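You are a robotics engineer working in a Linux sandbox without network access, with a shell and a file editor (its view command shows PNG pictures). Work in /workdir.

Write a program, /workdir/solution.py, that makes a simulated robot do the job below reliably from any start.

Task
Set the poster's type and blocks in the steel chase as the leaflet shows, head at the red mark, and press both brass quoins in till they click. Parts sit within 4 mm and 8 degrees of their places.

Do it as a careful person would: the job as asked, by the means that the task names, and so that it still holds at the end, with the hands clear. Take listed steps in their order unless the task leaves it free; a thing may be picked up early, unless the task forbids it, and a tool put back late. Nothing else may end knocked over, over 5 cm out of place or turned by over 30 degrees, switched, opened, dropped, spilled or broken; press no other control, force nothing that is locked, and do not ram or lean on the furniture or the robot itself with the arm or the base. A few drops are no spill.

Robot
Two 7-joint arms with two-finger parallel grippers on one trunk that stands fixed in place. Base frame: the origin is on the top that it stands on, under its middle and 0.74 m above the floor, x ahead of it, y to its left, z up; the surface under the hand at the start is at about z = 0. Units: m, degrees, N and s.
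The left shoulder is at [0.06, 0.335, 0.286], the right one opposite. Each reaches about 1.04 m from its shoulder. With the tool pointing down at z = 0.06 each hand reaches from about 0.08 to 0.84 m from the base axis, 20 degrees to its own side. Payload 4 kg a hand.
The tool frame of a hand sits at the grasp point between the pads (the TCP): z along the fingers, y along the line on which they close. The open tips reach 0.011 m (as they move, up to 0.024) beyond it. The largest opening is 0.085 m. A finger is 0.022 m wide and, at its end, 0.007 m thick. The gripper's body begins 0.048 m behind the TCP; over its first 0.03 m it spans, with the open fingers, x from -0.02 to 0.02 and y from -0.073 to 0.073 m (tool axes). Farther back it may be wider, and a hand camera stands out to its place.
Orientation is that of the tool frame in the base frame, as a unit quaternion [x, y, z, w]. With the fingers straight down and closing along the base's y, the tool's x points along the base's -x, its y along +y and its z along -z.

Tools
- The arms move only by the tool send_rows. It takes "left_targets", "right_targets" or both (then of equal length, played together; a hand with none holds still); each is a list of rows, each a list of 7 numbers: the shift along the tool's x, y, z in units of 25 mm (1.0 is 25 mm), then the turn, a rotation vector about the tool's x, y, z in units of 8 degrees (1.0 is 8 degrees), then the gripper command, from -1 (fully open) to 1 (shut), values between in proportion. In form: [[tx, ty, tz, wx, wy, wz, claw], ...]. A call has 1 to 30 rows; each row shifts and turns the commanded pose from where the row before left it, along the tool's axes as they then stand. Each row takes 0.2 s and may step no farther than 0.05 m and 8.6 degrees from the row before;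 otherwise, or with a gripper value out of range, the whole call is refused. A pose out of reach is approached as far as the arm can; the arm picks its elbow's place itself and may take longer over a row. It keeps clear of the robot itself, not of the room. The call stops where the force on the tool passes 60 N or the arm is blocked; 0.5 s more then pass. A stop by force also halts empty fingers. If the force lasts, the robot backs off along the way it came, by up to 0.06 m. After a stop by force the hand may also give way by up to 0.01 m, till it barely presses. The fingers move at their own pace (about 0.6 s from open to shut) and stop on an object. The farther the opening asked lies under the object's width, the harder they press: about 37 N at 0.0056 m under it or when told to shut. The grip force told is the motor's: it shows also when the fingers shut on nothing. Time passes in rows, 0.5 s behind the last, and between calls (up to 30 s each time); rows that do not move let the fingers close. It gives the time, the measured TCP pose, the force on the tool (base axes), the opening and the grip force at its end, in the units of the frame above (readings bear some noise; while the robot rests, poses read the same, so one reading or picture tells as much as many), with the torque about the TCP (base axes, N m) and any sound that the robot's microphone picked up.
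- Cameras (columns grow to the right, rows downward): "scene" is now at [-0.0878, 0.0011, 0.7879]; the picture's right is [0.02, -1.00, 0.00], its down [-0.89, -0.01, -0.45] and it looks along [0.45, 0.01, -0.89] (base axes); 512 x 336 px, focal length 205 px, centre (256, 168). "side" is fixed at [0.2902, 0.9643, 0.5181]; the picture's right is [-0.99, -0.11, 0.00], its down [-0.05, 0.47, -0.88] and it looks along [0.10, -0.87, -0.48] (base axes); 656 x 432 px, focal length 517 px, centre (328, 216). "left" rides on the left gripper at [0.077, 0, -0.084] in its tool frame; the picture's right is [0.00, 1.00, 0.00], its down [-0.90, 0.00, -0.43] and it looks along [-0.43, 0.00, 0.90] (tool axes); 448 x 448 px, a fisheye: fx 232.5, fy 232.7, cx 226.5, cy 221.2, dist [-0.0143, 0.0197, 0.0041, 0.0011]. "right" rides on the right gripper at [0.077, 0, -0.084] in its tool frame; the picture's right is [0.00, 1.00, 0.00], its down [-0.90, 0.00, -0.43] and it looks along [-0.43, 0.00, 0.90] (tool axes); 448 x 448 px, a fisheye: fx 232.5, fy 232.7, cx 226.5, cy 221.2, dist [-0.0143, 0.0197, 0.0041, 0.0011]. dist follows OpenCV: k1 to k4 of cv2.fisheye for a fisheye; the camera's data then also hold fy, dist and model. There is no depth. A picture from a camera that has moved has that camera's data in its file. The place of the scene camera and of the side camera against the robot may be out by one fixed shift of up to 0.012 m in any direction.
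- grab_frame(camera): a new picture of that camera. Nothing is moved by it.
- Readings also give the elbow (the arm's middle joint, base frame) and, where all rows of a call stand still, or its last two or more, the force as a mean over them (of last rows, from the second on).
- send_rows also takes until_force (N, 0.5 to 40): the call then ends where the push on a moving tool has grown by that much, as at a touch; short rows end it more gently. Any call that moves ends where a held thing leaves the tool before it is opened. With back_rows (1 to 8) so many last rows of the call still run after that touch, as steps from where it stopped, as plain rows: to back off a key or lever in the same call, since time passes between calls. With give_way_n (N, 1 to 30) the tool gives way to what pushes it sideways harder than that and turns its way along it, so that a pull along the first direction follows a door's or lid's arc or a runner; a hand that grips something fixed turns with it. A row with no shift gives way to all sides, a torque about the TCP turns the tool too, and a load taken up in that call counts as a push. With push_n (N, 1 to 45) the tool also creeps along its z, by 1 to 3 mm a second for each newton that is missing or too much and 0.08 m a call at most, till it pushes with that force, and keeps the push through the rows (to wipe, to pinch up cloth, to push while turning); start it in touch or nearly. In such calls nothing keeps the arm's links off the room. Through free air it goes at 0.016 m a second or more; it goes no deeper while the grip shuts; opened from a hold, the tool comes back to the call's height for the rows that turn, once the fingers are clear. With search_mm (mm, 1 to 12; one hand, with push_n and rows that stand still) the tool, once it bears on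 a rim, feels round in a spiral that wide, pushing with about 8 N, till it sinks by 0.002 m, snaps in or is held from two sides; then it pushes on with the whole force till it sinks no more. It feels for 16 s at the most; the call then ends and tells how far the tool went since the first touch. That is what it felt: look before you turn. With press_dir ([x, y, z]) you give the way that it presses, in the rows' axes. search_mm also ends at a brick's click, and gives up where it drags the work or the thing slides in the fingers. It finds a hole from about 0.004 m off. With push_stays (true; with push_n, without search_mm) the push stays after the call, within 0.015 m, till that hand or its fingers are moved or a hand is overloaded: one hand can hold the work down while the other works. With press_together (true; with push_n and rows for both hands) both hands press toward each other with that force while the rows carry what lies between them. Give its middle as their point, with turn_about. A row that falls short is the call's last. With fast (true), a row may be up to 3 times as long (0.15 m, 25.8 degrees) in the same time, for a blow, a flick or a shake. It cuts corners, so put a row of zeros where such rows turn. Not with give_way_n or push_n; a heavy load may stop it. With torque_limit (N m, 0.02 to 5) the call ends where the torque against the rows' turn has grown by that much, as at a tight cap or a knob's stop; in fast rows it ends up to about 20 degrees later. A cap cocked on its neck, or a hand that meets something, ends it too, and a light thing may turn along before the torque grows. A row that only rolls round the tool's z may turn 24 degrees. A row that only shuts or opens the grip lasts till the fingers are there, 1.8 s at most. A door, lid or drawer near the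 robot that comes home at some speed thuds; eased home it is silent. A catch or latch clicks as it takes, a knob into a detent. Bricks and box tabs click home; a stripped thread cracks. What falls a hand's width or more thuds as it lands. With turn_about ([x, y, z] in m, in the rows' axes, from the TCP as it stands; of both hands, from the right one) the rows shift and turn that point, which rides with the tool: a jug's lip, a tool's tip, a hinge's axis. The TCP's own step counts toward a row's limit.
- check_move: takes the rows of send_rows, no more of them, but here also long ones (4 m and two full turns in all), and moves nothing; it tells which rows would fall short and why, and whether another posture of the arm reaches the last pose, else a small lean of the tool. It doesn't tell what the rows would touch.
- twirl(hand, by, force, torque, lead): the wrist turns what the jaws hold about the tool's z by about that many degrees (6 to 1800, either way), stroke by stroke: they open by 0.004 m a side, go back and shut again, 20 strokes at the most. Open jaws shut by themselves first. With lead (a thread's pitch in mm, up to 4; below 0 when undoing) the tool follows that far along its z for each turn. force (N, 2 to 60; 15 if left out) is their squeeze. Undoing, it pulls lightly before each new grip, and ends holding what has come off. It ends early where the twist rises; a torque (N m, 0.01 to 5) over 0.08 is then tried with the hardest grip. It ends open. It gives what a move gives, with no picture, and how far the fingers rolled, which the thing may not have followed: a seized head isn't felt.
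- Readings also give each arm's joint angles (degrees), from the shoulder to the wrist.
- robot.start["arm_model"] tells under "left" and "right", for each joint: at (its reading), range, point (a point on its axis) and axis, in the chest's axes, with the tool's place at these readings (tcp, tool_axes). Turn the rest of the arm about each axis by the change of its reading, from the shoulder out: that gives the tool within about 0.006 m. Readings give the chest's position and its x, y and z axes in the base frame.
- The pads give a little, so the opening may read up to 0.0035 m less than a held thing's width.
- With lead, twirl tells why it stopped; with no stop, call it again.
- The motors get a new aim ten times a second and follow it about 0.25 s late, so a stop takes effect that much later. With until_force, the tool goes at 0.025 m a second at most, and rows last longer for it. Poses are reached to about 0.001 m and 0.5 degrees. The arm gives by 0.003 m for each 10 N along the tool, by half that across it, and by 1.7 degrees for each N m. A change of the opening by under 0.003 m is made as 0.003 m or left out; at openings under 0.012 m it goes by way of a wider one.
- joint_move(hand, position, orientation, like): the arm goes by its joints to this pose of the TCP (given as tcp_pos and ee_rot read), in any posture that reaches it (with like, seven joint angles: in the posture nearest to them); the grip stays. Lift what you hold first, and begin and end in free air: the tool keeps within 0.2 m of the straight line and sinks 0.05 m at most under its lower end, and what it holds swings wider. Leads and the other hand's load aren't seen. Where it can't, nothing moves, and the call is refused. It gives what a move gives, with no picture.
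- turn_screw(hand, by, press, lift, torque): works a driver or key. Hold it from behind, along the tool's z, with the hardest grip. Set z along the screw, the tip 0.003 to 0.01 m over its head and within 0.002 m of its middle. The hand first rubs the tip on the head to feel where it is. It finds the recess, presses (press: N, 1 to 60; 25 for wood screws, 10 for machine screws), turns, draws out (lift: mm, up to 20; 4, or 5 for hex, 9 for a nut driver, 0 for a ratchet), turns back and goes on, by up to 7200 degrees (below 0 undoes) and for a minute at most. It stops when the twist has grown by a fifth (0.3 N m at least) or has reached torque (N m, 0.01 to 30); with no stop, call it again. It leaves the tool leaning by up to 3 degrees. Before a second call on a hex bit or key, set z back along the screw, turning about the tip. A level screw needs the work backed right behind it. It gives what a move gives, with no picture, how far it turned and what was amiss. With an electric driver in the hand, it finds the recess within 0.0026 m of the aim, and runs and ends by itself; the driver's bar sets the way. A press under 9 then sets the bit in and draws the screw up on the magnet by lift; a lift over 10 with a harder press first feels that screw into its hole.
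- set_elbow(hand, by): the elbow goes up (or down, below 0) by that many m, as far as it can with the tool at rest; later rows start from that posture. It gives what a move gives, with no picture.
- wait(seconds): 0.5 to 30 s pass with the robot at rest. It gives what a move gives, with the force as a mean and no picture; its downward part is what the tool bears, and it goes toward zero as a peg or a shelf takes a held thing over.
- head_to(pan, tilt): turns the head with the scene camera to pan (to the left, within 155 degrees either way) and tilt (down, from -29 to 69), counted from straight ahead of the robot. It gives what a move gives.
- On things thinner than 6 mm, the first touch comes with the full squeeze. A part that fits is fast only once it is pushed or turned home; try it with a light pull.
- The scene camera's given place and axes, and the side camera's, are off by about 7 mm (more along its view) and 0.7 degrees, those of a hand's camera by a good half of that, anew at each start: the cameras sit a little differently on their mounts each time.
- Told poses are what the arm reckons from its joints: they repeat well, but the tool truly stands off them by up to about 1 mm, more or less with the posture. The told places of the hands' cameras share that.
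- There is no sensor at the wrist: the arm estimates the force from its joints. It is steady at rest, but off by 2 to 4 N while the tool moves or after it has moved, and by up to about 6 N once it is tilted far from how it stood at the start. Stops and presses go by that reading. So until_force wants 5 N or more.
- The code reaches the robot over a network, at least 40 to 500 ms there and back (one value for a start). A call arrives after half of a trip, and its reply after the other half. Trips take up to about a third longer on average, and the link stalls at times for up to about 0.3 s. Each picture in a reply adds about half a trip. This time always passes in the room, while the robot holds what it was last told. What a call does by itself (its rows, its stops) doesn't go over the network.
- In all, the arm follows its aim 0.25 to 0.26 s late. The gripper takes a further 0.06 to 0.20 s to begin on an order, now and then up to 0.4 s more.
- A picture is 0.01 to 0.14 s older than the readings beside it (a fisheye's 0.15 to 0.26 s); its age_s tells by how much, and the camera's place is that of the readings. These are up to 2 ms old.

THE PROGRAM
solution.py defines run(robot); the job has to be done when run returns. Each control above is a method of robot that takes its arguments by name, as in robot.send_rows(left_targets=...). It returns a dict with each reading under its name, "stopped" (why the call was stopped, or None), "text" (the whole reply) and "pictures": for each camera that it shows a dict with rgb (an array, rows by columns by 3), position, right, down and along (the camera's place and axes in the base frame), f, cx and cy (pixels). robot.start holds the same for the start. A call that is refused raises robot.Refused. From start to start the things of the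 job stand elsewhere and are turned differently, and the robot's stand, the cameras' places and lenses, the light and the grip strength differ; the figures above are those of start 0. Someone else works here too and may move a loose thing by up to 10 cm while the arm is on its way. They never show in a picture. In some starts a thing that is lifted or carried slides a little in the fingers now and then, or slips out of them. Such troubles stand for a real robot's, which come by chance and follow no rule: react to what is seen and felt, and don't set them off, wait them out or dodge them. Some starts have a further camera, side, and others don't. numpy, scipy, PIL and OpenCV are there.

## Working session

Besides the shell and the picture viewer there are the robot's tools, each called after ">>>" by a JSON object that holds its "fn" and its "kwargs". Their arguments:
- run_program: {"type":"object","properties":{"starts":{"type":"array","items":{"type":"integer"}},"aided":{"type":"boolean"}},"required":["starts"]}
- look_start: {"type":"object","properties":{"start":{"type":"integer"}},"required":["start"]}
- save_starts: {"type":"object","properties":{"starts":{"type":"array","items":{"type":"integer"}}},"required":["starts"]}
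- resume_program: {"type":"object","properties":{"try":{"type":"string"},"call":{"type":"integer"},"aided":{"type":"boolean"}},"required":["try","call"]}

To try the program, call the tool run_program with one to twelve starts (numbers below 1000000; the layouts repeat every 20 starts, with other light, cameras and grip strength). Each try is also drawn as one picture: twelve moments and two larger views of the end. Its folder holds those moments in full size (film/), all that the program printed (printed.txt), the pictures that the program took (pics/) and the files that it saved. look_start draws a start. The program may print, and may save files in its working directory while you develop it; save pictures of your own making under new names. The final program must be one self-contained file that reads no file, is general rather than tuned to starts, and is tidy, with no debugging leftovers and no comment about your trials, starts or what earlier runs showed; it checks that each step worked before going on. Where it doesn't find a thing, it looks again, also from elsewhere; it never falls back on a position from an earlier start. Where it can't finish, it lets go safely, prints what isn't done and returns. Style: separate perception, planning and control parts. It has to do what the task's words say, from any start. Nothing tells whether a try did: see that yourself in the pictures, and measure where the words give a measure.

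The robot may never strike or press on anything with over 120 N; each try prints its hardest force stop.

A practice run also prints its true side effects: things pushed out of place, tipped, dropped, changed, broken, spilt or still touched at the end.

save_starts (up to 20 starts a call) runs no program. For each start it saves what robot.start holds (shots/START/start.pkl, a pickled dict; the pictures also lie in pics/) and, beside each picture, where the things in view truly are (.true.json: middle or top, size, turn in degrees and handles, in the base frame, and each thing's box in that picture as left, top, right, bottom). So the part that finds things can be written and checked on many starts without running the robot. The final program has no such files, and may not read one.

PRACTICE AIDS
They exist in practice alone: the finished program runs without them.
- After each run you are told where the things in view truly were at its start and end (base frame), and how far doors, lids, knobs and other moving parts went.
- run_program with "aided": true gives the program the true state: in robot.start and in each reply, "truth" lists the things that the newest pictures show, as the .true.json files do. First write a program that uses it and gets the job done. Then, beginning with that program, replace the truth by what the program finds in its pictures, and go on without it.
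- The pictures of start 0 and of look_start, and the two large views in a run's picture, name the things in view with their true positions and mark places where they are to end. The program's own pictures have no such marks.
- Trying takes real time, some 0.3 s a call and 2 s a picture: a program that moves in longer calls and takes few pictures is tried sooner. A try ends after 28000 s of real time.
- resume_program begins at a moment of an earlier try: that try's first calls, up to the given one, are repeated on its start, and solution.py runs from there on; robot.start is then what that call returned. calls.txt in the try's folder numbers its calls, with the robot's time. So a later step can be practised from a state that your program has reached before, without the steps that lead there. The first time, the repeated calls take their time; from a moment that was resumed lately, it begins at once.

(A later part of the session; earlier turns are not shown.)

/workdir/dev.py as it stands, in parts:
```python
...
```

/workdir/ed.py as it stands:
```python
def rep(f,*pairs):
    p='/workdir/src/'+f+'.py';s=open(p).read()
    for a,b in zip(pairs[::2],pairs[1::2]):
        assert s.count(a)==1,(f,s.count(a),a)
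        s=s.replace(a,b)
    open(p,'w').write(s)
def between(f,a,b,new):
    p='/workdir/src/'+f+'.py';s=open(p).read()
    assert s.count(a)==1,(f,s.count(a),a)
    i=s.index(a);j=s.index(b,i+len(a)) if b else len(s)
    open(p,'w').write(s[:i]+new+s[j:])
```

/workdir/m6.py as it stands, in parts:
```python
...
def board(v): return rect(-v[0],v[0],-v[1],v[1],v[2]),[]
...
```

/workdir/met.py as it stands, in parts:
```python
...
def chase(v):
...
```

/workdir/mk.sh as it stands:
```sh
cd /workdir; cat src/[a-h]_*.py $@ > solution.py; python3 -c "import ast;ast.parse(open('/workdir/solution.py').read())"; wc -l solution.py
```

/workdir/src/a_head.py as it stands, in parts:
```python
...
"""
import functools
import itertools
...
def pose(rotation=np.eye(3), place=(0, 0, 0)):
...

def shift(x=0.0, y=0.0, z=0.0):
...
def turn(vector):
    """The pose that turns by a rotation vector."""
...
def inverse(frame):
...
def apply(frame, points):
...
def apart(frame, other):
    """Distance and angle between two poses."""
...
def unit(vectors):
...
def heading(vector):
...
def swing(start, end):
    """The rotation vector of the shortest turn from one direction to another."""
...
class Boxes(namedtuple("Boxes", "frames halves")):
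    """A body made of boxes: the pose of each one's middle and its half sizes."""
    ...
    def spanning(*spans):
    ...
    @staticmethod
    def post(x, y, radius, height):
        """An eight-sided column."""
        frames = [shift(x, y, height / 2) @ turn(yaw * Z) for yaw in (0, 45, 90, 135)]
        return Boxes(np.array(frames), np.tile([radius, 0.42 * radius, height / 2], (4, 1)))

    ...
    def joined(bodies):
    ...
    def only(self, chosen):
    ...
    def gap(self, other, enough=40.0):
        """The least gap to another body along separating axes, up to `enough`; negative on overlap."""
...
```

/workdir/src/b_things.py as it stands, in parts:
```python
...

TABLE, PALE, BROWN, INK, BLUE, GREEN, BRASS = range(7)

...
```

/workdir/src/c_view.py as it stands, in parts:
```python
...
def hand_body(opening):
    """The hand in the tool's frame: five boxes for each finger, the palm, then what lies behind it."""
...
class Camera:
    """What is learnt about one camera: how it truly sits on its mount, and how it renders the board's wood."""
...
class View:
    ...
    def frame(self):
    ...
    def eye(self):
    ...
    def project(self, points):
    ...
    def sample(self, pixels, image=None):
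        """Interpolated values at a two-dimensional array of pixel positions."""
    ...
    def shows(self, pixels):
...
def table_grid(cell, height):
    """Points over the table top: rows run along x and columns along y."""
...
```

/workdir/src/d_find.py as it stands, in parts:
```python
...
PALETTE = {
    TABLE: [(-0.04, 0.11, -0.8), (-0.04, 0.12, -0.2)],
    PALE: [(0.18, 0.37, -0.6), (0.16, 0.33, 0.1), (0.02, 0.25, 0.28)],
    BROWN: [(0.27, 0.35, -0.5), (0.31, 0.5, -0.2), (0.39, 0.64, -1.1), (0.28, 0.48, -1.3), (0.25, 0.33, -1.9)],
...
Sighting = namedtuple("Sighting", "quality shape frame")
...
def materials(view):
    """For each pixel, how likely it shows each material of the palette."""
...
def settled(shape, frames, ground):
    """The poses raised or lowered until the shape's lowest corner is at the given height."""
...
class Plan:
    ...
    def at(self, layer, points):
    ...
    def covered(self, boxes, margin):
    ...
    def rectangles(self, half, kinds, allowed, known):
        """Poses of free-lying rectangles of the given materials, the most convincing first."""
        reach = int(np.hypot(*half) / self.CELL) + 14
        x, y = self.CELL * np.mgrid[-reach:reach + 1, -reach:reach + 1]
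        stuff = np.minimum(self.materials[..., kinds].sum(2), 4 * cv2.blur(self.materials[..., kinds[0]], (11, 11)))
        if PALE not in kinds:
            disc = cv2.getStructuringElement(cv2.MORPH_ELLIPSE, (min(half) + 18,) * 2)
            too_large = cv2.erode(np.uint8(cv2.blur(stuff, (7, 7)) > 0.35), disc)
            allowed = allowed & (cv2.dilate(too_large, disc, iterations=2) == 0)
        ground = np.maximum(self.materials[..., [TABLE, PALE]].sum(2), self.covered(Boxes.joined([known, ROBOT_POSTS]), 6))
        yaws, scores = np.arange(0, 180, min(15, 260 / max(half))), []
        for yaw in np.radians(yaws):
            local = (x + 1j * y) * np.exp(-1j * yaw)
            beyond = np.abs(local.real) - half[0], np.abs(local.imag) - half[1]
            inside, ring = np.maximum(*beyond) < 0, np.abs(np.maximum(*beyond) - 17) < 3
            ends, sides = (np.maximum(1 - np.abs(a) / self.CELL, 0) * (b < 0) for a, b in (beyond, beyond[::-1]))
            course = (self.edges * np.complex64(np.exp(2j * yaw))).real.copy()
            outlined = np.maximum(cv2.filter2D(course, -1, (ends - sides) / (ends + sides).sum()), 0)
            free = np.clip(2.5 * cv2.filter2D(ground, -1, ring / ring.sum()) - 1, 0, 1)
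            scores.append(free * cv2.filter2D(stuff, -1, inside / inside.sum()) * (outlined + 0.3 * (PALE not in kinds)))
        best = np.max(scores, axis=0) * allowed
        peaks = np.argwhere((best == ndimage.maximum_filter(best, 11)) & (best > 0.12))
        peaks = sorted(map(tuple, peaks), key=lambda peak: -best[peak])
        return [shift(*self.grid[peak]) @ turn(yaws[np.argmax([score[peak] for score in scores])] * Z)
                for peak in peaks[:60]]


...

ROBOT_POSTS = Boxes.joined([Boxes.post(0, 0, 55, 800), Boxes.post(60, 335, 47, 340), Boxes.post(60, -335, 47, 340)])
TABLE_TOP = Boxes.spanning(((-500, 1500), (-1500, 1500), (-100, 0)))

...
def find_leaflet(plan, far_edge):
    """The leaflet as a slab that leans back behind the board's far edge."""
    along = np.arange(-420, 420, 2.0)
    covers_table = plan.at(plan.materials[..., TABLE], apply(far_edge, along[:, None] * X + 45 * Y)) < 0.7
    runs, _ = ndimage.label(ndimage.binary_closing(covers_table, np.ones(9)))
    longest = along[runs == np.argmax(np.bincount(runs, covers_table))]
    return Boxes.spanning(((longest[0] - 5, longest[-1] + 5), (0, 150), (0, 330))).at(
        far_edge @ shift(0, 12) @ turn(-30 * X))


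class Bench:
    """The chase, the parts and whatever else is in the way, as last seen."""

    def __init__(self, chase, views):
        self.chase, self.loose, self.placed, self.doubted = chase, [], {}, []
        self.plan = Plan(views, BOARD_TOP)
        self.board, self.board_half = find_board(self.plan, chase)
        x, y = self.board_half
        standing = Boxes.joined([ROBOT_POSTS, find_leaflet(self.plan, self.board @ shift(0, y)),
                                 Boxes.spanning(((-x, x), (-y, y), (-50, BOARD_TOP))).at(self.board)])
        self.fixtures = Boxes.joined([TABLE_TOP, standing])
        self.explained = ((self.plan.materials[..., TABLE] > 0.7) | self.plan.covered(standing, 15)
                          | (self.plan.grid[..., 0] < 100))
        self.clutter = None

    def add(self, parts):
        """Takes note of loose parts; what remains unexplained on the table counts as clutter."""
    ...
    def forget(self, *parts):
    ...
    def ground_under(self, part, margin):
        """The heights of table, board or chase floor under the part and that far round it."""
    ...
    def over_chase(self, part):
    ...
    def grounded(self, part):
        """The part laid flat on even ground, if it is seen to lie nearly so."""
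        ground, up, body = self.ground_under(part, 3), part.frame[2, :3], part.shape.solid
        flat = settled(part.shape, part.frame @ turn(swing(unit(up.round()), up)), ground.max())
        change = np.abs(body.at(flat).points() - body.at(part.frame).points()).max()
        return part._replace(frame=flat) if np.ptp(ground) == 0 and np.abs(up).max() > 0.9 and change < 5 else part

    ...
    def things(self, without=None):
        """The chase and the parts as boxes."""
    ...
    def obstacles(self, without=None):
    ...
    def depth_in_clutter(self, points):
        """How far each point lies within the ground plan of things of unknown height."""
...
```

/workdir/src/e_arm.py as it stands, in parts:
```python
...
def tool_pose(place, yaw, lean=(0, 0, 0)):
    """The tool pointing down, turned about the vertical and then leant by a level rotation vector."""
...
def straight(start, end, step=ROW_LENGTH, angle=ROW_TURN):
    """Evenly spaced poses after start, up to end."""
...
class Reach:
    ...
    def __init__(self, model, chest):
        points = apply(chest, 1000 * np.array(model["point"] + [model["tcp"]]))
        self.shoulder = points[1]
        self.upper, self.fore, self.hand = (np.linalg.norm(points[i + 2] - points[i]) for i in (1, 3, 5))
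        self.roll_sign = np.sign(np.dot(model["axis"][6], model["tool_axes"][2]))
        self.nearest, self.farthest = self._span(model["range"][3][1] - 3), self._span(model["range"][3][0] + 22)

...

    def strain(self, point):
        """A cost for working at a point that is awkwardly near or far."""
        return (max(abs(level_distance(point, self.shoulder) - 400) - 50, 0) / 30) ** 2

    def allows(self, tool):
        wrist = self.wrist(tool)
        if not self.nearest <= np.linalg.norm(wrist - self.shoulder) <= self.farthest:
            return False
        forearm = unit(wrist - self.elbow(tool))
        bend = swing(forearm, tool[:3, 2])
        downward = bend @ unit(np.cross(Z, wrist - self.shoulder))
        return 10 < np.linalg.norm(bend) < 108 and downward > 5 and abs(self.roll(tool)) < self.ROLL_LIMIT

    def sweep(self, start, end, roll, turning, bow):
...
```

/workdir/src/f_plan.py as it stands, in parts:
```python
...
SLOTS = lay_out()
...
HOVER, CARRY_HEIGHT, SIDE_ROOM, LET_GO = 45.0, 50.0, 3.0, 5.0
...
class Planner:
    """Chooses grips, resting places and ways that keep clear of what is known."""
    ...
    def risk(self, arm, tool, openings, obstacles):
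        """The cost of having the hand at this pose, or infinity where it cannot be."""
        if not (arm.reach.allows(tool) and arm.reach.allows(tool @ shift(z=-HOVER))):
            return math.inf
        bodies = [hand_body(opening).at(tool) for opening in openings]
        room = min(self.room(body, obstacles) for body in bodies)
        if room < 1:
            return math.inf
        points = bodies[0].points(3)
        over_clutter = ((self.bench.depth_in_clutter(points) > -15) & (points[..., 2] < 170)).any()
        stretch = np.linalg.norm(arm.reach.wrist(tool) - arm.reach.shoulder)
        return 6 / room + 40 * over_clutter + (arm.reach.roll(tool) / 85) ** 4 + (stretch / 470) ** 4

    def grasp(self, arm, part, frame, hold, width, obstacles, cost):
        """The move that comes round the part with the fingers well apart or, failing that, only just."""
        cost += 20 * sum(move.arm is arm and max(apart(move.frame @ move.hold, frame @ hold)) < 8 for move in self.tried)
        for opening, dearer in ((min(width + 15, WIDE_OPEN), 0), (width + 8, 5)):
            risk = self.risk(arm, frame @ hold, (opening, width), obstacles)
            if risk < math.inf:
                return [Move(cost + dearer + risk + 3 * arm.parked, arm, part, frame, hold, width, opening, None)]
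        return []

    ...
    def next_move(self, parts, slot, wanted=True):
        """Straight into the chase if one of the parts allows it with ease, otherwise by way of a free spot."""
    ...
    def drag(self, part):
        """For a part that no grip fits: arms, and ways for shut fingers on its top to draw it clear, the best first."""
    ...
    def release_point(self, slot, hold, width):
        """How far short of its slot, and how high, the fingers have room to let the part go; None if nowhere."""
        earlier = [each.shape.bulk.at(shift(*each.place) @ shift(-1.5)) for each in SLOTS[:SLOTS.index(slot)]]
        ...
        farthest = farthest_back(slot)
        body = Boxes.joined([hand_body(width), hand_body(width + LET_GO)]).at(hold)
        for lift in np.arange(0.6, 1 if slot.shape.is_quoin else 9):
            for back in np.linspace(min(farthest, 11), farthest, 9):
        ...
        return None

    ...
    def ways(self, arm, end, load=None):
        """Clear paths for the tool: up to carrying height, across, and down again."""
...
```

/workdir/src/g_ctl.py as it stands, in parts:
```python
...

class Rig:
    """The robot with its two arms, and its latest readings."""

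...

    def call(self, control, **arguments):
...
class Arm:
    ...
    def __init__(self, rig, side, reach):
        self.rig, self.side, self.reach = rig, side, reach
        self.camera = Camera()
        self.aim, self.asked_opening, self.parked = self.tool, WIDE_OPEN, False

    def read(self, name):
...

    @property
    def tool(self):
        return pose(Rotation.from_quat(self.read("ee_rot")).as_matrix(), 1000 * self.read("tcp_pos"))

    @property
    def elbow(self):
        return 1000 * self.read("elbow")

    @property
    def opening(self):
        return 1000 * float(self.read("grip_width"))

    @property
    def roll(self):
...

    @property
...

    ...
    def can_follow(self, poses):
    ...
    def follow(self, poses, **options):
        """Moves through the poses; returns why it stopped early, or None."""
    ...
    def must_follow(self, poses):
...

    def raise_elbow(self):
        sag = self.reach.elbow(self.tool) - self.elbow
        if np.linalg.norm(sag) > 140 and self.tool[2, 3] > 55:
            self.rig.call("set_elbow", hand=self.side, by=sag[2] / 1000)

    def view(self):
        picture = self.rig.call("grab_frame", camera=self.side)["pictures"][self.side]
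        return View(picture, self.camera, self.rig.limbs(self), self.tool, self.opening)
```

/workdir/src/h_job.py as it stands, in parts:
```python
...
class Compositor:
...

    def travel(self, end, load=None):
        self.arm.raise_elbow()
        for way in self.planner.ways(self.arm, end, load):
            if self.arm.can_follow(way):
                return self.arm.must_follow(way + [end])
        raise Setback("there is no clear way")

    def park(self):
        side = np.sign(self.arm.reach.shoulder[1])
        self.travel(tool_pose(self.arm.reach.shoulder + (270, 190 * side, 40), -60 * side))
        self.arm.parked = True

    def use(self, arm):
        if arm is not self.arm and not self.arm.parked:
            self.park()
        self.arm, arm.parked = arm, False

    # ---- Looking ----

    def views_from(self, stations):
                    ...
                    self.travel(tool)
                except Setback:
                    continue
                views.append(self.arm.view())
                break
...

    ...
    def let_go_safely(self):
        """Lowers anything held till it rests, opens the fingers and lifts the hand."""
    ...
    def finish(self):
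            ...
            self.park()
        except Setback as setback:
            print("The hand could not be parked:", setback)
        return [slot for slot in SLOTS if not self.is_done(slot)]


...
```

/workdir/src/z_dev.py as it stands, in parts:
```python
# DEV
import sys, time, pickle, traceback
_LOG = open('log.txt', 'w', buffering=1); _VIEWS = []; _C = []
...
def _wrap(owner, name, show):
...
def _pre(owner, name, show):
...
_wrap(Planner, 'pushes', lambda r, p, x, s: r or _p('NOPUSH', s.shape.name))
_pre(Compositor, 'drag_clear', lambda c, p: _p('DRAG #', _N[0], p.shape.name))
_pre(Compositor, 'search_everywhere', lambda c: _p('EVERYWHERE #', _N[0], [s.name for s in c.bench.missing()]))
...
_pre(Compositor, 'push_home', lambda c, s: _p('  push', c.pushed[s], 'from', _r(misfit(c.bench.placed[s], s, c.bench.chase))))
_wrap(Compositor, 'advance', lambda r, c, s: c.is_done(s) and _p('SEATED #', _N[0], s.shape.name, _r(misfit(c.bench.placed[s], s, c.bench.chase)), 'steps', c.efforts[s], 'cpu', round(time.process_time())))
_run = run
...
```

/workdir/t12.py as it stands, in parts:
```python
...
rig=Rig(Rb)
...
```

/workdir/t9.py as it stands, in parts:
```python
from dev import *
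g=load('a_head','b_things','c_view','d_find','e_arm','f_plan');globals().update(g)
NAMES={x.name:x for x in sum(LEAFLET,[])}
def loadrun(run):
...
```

```bash
cd /workdir && python3 - <<'E'
from ed import *
rep('a_head','''    def post(x, y, radius, height):
        """An eight-sided column."""
        frames = [shift(x, y, height / 2) @ turn(yaw * Z) for yaw in (0, 45, 90, 135)]
        return Boxes(np.array(frames), np.tile([radius, 0.42 * radius, height / 2], (4, 1)))''','''    def post(x, y, radius, foot, top):
        """An eight-sided column."""
        frames = [shift(x, y, (foot + top) / 2) @ turn(yaw * Z) for yaw in (0, 45, 90, 135)]
        return Boxes(np.array(frames), np.tile([radius, 0.42 * radius, (top - foot) / 2], (4, 1)))''')
rep('b_things','TABLE, PALE, BROWN, INK, BLUE, GREEN, BRASS = range(7)','TABLE, PAPER, PALE, BROWN, INK, BLUE, GREEN, BRASS = range(8)')
between('d_find','ROBOT_POSTS =','TABLE_TOP =','''ROBOT_POSTS = Boxes.joined([Boxes.post(0, 0, 55, 0, 800)] + [Boxes.post(60, y, 47, 0, 200) for y in (-335, 335)])
ROBOT_SHOULDERS = Boxes.joined([Boxes.post(60, y, 80, 200, 600) for y in (-335, 335)])
''')
rep('d_find','''    TABLE: [(-0.04, 0.11, -0.8), (-0.04, 0.12, -0.2)],
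''','''    TABLE: [(-0.04, 0.11, -0.8), (-0.05, 0.11, -0.25)],
    PAPER: [(0.03, 0.09, -0.25), (0.04, 0.1, 0.2)],
''','[TABLE, PALE]].sum(2)','[TABLE, PAPER, PALE]].sum(2)',
'''        yaws, scores = np.arange(0, 180, min(15, 260 / max(half))), []
        for yaw in np.radians(yaws):''','''        best = best_yaw = 0
        for yaw in np.radians(np.arange(0, 180, min(15, 260 / max(half)))):''',
'''            scores.append(free * cv2.filter2D(stuff, -1, inside / inside.sum()) * (outlined + 0.3 * (PALE not in kinds)))
        best = np.max(scores, axis=0) * allowed
''','''            filled = cv2.filter2D(stuff, -1, inside / inside.sum())
            score = allowed * free * filled * (outlined + 0.3 * (PALE not in kinds))
            best, best_yaw = np.maximum(best, score), np.where(score > best, math.degrees(yaw), best_yaw)
''','''        return [shift(*self.grid[peak]) @ turn(yaws[np.argmax([score[peak] for score in scores])] * Z)
                for peak in peaks[:60]]''','''        return [shift(*self.grid[peak]) @ turn(best_yaw[peak] * Z) for peak in peaks[:60]]''',
'''+ 45 * Y)) < 0.7
    runs, _ = ndimage.label(ndimage.binary_closing(covers_table, np.ones(9)))''','''+ 45 * Y)) < 0.5
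    runs, _ = ndimage.label(ndimage.binary_closing(covers_table, np.ones(9)))''',
'''class Bench:''','''def find_wall(plan, far_edge):
    """All that lies beyond where the table is seen to end, as a block."""
    along, beyond = np.arange(-460, 460, 2.0), np.arange(60, 260, 2.0)
    points = apply(far_edge, along[:, None] * X + beyond[:, None, None] * Y)
    table = ((plan.at(plan.materials[..., TABLE], points) > 0.5) & (points[..., 0] < plan.grid[-1, 0, 0])).sum(1)
    end = beyond[np.argmax(np.cumsum(table - 0.6 * np.median(table[:40])))]
    return Boxes.spanning(((-1500, 1500), (end - 20, 900), (0, 1500))).at(far_edge)


class Bench:''',
'''        self.fixtures = Boxes.joined([TABLE_TOP, standing])
        self.explained = ((self.plan.materials[..., TABLE] > 0.7)''','''        self.fixtures = Boxes.joined([TABLE_TOP, ROBOT_SHOULDERS, standing, find_wall(self.plan, far_edge)])
        self.explained = ((self.plan.materials[..., TABLE] > 0.55)''',
'''        standing = Boxes.joined([ROBOT_POSTS, find_leaflet(self.plan, self.board @ shift(0, y)),''','''        far_edge = self.board @ shift(0, y)
        standing = Boxes.joined([ROBOT_POSTS, find_leaflet(self.plan, far_edge),''',
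'''if it is seen to lie nearly so."""''','''if it is seen to lie nearly so or even lower."""''',
'''        return part._replace(frame=flat) if np.ptp(ground) == 0 and np.abs(up).max() > 0.9 and change < 5 else part''',
'''        likely = np.ptp(ground) == 0 and np.abs(up).max() > 0.9 and (change < 5 or part.frame[2, 3] < flat[2, 3] + 2)
        return part._replace(frame=flat) if likely else part''')
rep('e_arm','''        self.roll_sign = np.sign(np.dot(model["axis"][6], model["tool_axes"][2]))
''','''        self.pan_sign = np.sign(model["axis"][0][2])
        self.roll_sign = np.sign(np.dot(model["axis"][6], model["tool_axes"][2]))
''',
'''    def strain(self, point):''','''    def bend(self, tool):
        """The wrist's bend, and how much of it goes the same way as the elbow's."""
        wrist = self.wrist(tool)
        bend = swing(unit(wrist - self.elbow(tool)), tool[:3, 2])
        return np.linalg.norm(bend), bend @ unit(np.cross(Z, wrist - self.shoulder))

    def posture(self, tool):
        """The joint angles for a tool that points straight down."""
        wrist, elbow = self.wrist(tool), self.elbow(tool)
        links = [Z, elbow - self.shoulder, wrist - elbow, -Z]
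        first, second, third = (np.linalg.norm(swing(a, b)) for a, b in zip(links, links[1:]))
        return [self.pan_sign * heading(wrist - self.shoulder), first, 0, second, 0, third, self.roll_sign * self.roll(tool)]

    def strain(self, point):''',
'''        wrist = self.wrist(tool)
        if not self.nearest <= np.linalg.norm(wrist - self.shoulder) <= self.farthest:
            return False
        forearm = unit(wrist - self.elbow(tool))
        bend = swing(forearm, tool[:3, 2])
        downward = bend @ unit(np.cross(Z, wrist - self.shoulder))
        return 10 < np.linalg.norm(bend) < 108 and downward > 5 and abs(self.roll(tool)) < self.ROLL_LIMIT
''','''        if not self.nearest <= np.linalg.norm(self.wrist(tool) - self.shoulder) <= self.farthest:
            return False
        bend, downward = self.bend(tool)
        return 12 < bend < 108 and downward > 8 and abs(self.roll(tool)) < self.ROLL_LIMIT

    def effort(self, tool):
        """A cost for nearing the last joint's end, the arm's full stretch or a straight wrist."""
        stretch = np.linalg.norm(self.wrist(tool) - self.shoulder)
        return (self.roll(tool) / 85) ** 4 + (stretch / 470) ** 4 + (max(38 - self.bend(tool)[1], 0) / 7) ** 2
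''')
rep('f_plan','''        stretch = np.linalg.norm(arm.reach.wrist(tool) - arm.reach.shoulder)
        return 6 / room + 40 * over_clutter + (arm.reach.roll(tool) / 85) ** 4 + (stretch / 470) ** 4''',
'''        return 6 / room + 40 * over_clutter + arm.reach.effort(tool)''',
'''        bodies = [hand_body(opening).at(tool) for opening in openings]
''','''        bodies = [hand_body(opening).at(tool) for opening in openings] + [hand_body(openings[0]).at(tool @ shift(z=-HOVER))]
''',
'''        cost += 20 * sum(move.arm is arm and max(apart(move.frame @ move.hold, frame @ hold)) < 8 for move in self.tried)
''','''        for earlier in (move.frame @ move.hold for move in self.tried[-12:] if move.arm is arm):
            if np.linalg.norm(arm.reach.wrist(earlier) - arm.reach.wrist(frame @ hold)) < 25:
                cost += 20 if apart(earlier, frame @ hold)[1] < 10 else 10
''')
rep('g_ctl','''class Rig:''','''class NoWay(Setback):
    """A move was not begun."""


class Rig:''',
'''    def raise_elbow(self):
        sag = self.reach.elbow(self.tool) - self.elbow
        if np.linalg.norm(sag) > 140 and self.tool[2, 3] > 55:
            self.rig.call("set_elbow", hand=self.side, by=sag[2] / 1000)
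''','''    def raise_elbow(self):
        if np.linalg.norm(self.sag) > 140 and self.tool[2, 3] > 55 and self.read("joint angles")[5] > 30:
            self.rig.call("set_elbow", hand=self.side, by=self.sag[2] / 1000)

    def untwist(self):
        """Lifts the hand and goes to its resting place by the joints, into the usual posture."""
        self.follow(straight(self.aim, shift(z=self.rest[2, 3] - self.aim[2, 3]) @ self.aim))
        self.rig.call("joint_move", hand=self.side, position=(self.rest[:3, 3] / 1000).tolist(),
                      orientation=Rotation.from_matrix(self.rest[:3, :3]).as_quat().tolist(),
                      like=[float(angle) for angle in self.reach.posture(self.rest)])
        self.aim = self.tool
''',
'''    @property
    def elbow(self):
        return 1000 * self.read("elbow")
''','''    @property
    def elbow(self):
        return 1000 * self.read("elbow")

    @property
    def sag(self):
        return self.reach.elbow(self.tool) - self.elbow

    @property
    def twisted(self):
        """Whether the wrist has flipped over or the elbow has swung far down."""
        return self.read("joint angles")[5] < 0 or np.linalg.norm(self.sag) > 350
''',
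'''        self.camera = Camera()
        self.aim,''','''        outward = np.sign(reach.shoulder[1])
        self.camera, self.rest = Camera(), tool_pose(reach.shoulder + (270, 190 * outward, 55), -60 * outward)
        self.aim,''')
between('h_job','    def travel(self','    def use(self','''    def travel(self, end, load=None):
        self.arm.raise_elbow()
        if self.arm.twisted and load is None:
            with contextlib.suppress(Setback):
                self.arm.untwist()
        for way in itertools.islice(self.planner.ways(self.arm, end, load), 12):
            if self.arm.can_follow(way):
                return self.arm.must_follow(way + [end])
        raise NoWay("there is no clear way")

    def park(self):
        try:
            self.travel(self.arm.rest)
        except NoWay:
            self.arm.untwist()
        self.arm.parked = True

''')
rep('h_job','''            except Setback:
                upset = self.arm.tool[:3, 3]
                self.let_go_safely()''','''            except Setback as setback:
                if self.arm.holding or not isinstance(setback, NoWay):
                    upset = self.arm.tool[:3, 3]
                    self.let_go_safely()''')
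rep('a_head','import functools','import contextlib\nimport functools')
rep('z_dev',"_pre(Compositor, 'drag_clear'","_wrap(Arm, 'untwist', lambda r, a: _p('UNTWIST #', _N[0], _r(a.read('joint angles'), 0), _r(a.reach.posture(a.rest), 0)))\n_pre(Compositor, 'drag_clear'",
"'cpu', round(time.process_time())","'cpu', round(time.process_time()), 'MB', resource.getrusage(0).ru_maxrss // 1024","import sys,","import resource, sys,")
E
cat > t15.py <<'E'
from t9 import *
import resource
ims=[]
for d in sorted(glob.glob('runs/01[378]_*/bench.pkl')):
    run=d.split('/')[1]
    D,get,bench=loadrun(run);k=next(k for k,x in enumerate(D) if x['state']);V=[get(i) for i in range(1,k)];b0=bench(k);b=Bench(b0.chase,V);b.add(b0.loose)
    P_=b.fixtures.points();far=b.board@shift(0,b.board_half[1])
    print(run[4:],'leaf',(np.array([P_[-3][:,1].min(),P_[-3][:,1].max()])-far[1,3]).round(),'wall',(apply(inverse(far),P_[-1])[:,1].min()).round(),b.board_half.round(),end=' | ')
    if run[-2:] in ('44','55','47','57'):
        g_=table_grid(2,6);acc=0;w=0
        for v in V:
            px=v.project(g_);st=(v.eye[2])/np.linalg.norm(v.eye-g_,axis=2);ww=v.shows(px)*(st>.4)*st**8
            acc=acc+v.sample(px)*ww[...,None];w=w+ww
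        im=np.clip(acc/(w[...,None]+1e-9),0,255).astype(np.uint8)
        im[np.abs(b.clutter)<=2]=(255,0,0);im[(b.plan.covered(b.fixtures.only(slice(1,None)),0)^b.plan.covered(b.fixtures.only(slice(1,None)),2))]=(0,0,255)
        ims.append(im[::-1,::-1][:,60:-60])
cv2.imwrite('v/a.png',np.vstack([np.hstack(ims[:2]),np.hstack(ims[2:4])])[...,::-1])
E
python3 t15.py
```

```text
start41 leaf [-201.  235.] wall 196.0 [439. 149.] | start42 leaf [-239.  193.] wall 200.0 [438. 150.] | start48 leaf [-231.  201.] wall 202.0 [439. 150.] | start43 leaf [-245.  193.] wall 202.0 [440. 150.] | start44 leaf [-145.  289.] wall 200.0 [438. 150.] | start45 leaf [-229.  209.] wall 202.0 [438. 149.] | start46 leaf [-205.  232.] wall 202.0 [439. 149.] | start47 leaf [-205.  233.] wall 202.0 [440. 149.] | start49 leaf [-209.  229.] wall 200.0 [439. 150.] | start50 leaf [-235.  199.] wall 202.0 [439. 150.] | start51 leaf [-219.  219.] wall 200.0 [440. 150.] | start45 leaf [-227.  211.] wall 202.0 [439. 149.] | start50 leaf [-235.  199.] wall 202.0 [439. 150.] | start53 leaf [-215.  217.] wall 202.0 [440. 150.] | start54 leaf [-207.  225.] wall 202.0 [439. 150.] | start55 leaf [-153.  283.] wall 198.0 [439. 150.] | start56 leaf [-223.  213.] wall 198.0 [439. 152.] | start57 leaf [-201.  231.] wall 202.0 [439. 149.] | start59 leaf [-209.  223.] wall 202.0 [440. 150.] | 
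```

View /workdir/v/a.png

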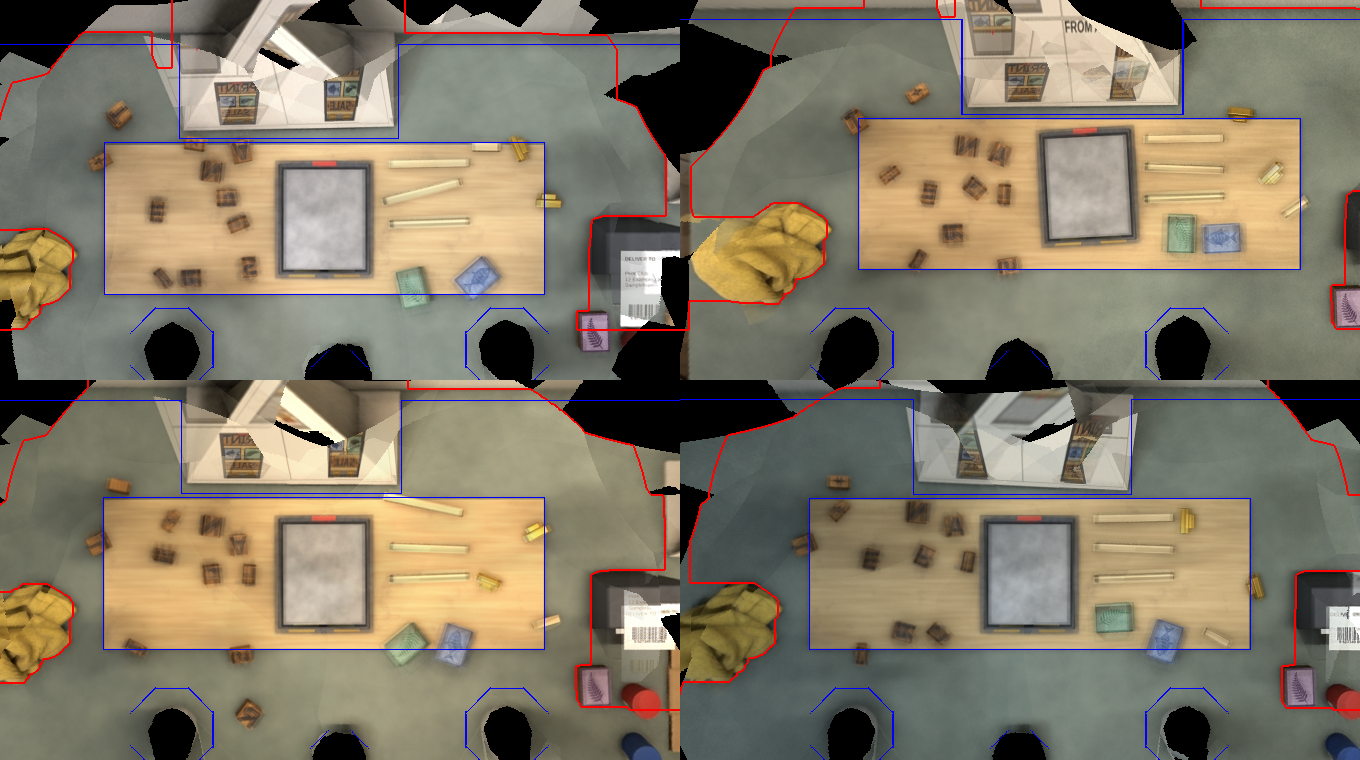

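```bash
cd /workdir && cat > t14.py <<'E'
from t12 import *
rng=np.random.default_rng(int(sys.argv[1]));t0=time.time();res=Counter();odd=len(sys.argv)>3
def solve(b,slot,parts):
    PL=Planner(rig.arms);PL.bench=b
    for n in range(6):
        m=PL.next_move(parts,slot)
        if not m: return ('drag' if PL.drag(parts[0]) else 'NONE')+str(n)
        b.forget(m.part)
        if m.goal is None: return n
        b.add([Sighting(1,slot.shape,shift(z=-.6)@m.goal)]);parts=b.loose[-1:]
    return 'LOOP'
for d in sorted(glob.glob('runs/01[378]_*/bench.pkl')):
    run=d.split('/')[1];D,get,bench=loadrun(run);i=next(i for i,x in enumerate(D) if x['state']);b0=bench(i);b=Bench(b0.chase,[get(k) for k in range(1,i)]);b.add(b0.loose);all_=list(b.loose);ex=b.explained.copy()
    if not odd:
      for slot in SLOTS:
        ps=[x for x in b.loose if x.shape is slot.shape];r=solve(b,slot,ps);res['full',r]+=1
        if isinstance(r,str) or r>2: print(run,'FULL',r,slot.shape.name,ps[0].frame[:3,3],ps[0].frame[2,:3]);b.forget(ps[0])
        b.placed[slot]=Sighting(1,slot.shape,b.chase@shift(*slot.place))
    for k in range(int(sys.argv[2])):
        si=rng.integers(19);slot=SLOTS[si];b.loose=list(all_);b.placed={};b.explained=ex.copy();b.add([])
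        for s in SLOTS[:si]:
            b.forget(next(x for x in b.loose if x.shape is s.shape));b.placed[s]=Sighting(1,s.shape,b.chase@shift(*s.place))
        p=next(x for x in b.loose if x.shape is slot.shape);b.forget(p)
        for _ in range(100):
            a=rng.uniform(0,6.28);r=rng.uniform(40,100);c=p.frame[:3,3]+r*np.array([np.cos(a),np.sin(a),0])
            f=shift(*c)@turn(rng.uniform(-30,30)*Z)@pose(p.frame[:3,:3]);up=f[2,:3];f=f@turn(swing(unit(up.round()),up))
            if odd:
                ps=sum(p.shape.postures,[]);c=p.frame[:3,3]+rng.uniform(0,1)*(apply(b.chase,slot.place)-p.frame[:3,3])+rng.normal(size=3)*20
                f=shift(*c)@turn(rng.uniform(0,360)*Z)@ps[rng.integers(len(ps)) if rng.random()<.6 else 0]
            q=p._replace(frame=f);q=q._replace(frame=settled(p.shape,f,b.ground_under(q,0).max()));body=q.shape.solid.at(q.frame)
            if odd:
                while body.at(shift(z=.5)).gap(b.things())<0: q=q._replace(frame=shift(z=.5)@q.frame);body=q.shape.solid.at(q.frame)
            if body.at(shift(z=1)).gap(b.obstacles())>0.4 and (odd or not b.over_chase(q)) and b.depth_in_clutter(body.points()).max()<0 and c[0]>0: break
        b.add([q]);gap=body.gap(b.things(b.loose[-1]));r=solve(b,slot,b.loose[-1:]);res[r]+=1
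        if isinstance(r,str): print(run[4:],r,q.shape.name,q.frame[:3,3],q.frame[2,:3],'gap',round(gap),b.over_chase(q),flush=True)
print(res,time.time()-t0)
E
(python3 t14.py 1 10 > o1.txt 2>&1 &  python3 t14.py 2 12 odd > o2.txt 2>&1; wait); cat o1.txt o2.txt
```

```text
Counter({('full', 0): 286, 0: 147, ('full', 1): 56, 1: 27, ('full', 2): 19, 2: 16}) 146.7181544303894
start47 drag0 long stick [ 380.9 -229.4   29. ] [0. 0. 1.] gap 0 True
Counter({0: 152, 1: 42, 2: 32, 3: 1, 'drag0': 1}) 218.57246923446655
```

```bash
cd /workdir && python3 - <<'E'
from ed import *
rep('f_plan','1 if slot.shape.is_quoin else 9)','1 if slot.shape.is_quoin else 12)')
E
python3 t2.py 20 23 27 30 36 39 | cut -c1-150; sh mk.sh src/z_dev.py
```

```text
20 19 t 20.8 n 24 minq [(0.74, 'letter R'), (0.75, 'star ornament')] [1.6 0.4 1.3] []
23 19 t 13.4 n 19 minq [(0.78, 'letter E'), (0.81, 'letter R')] [1.1 0.4 0.8] [('long stick', 4.4, 0, 2, 0, 0.93)]
27 19 t 23.1 n 25 minq [(0.68, 'letter S'), (0.72, 'letter A')] [1.7 0.2 1. ] []
30 19 t 13.6 n 19 minq [(0.75, 'letter S'), (0.81, 'fern block')] [1.1 0.2 0.4] []
36 19 t 13.9 n 19 minq [(0.76, 'letter I'), (0.8, 'fern block')] [1.2 0.1 0.6] []
39 19 t 17.5 n 22 minq [(0.73, 'star ornament'), (0.74, 'letter E')] [1.  0.3 0.9] [('long stick', 3.7, 0, 1, 0, 0.92)]
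2073 solution.py
```

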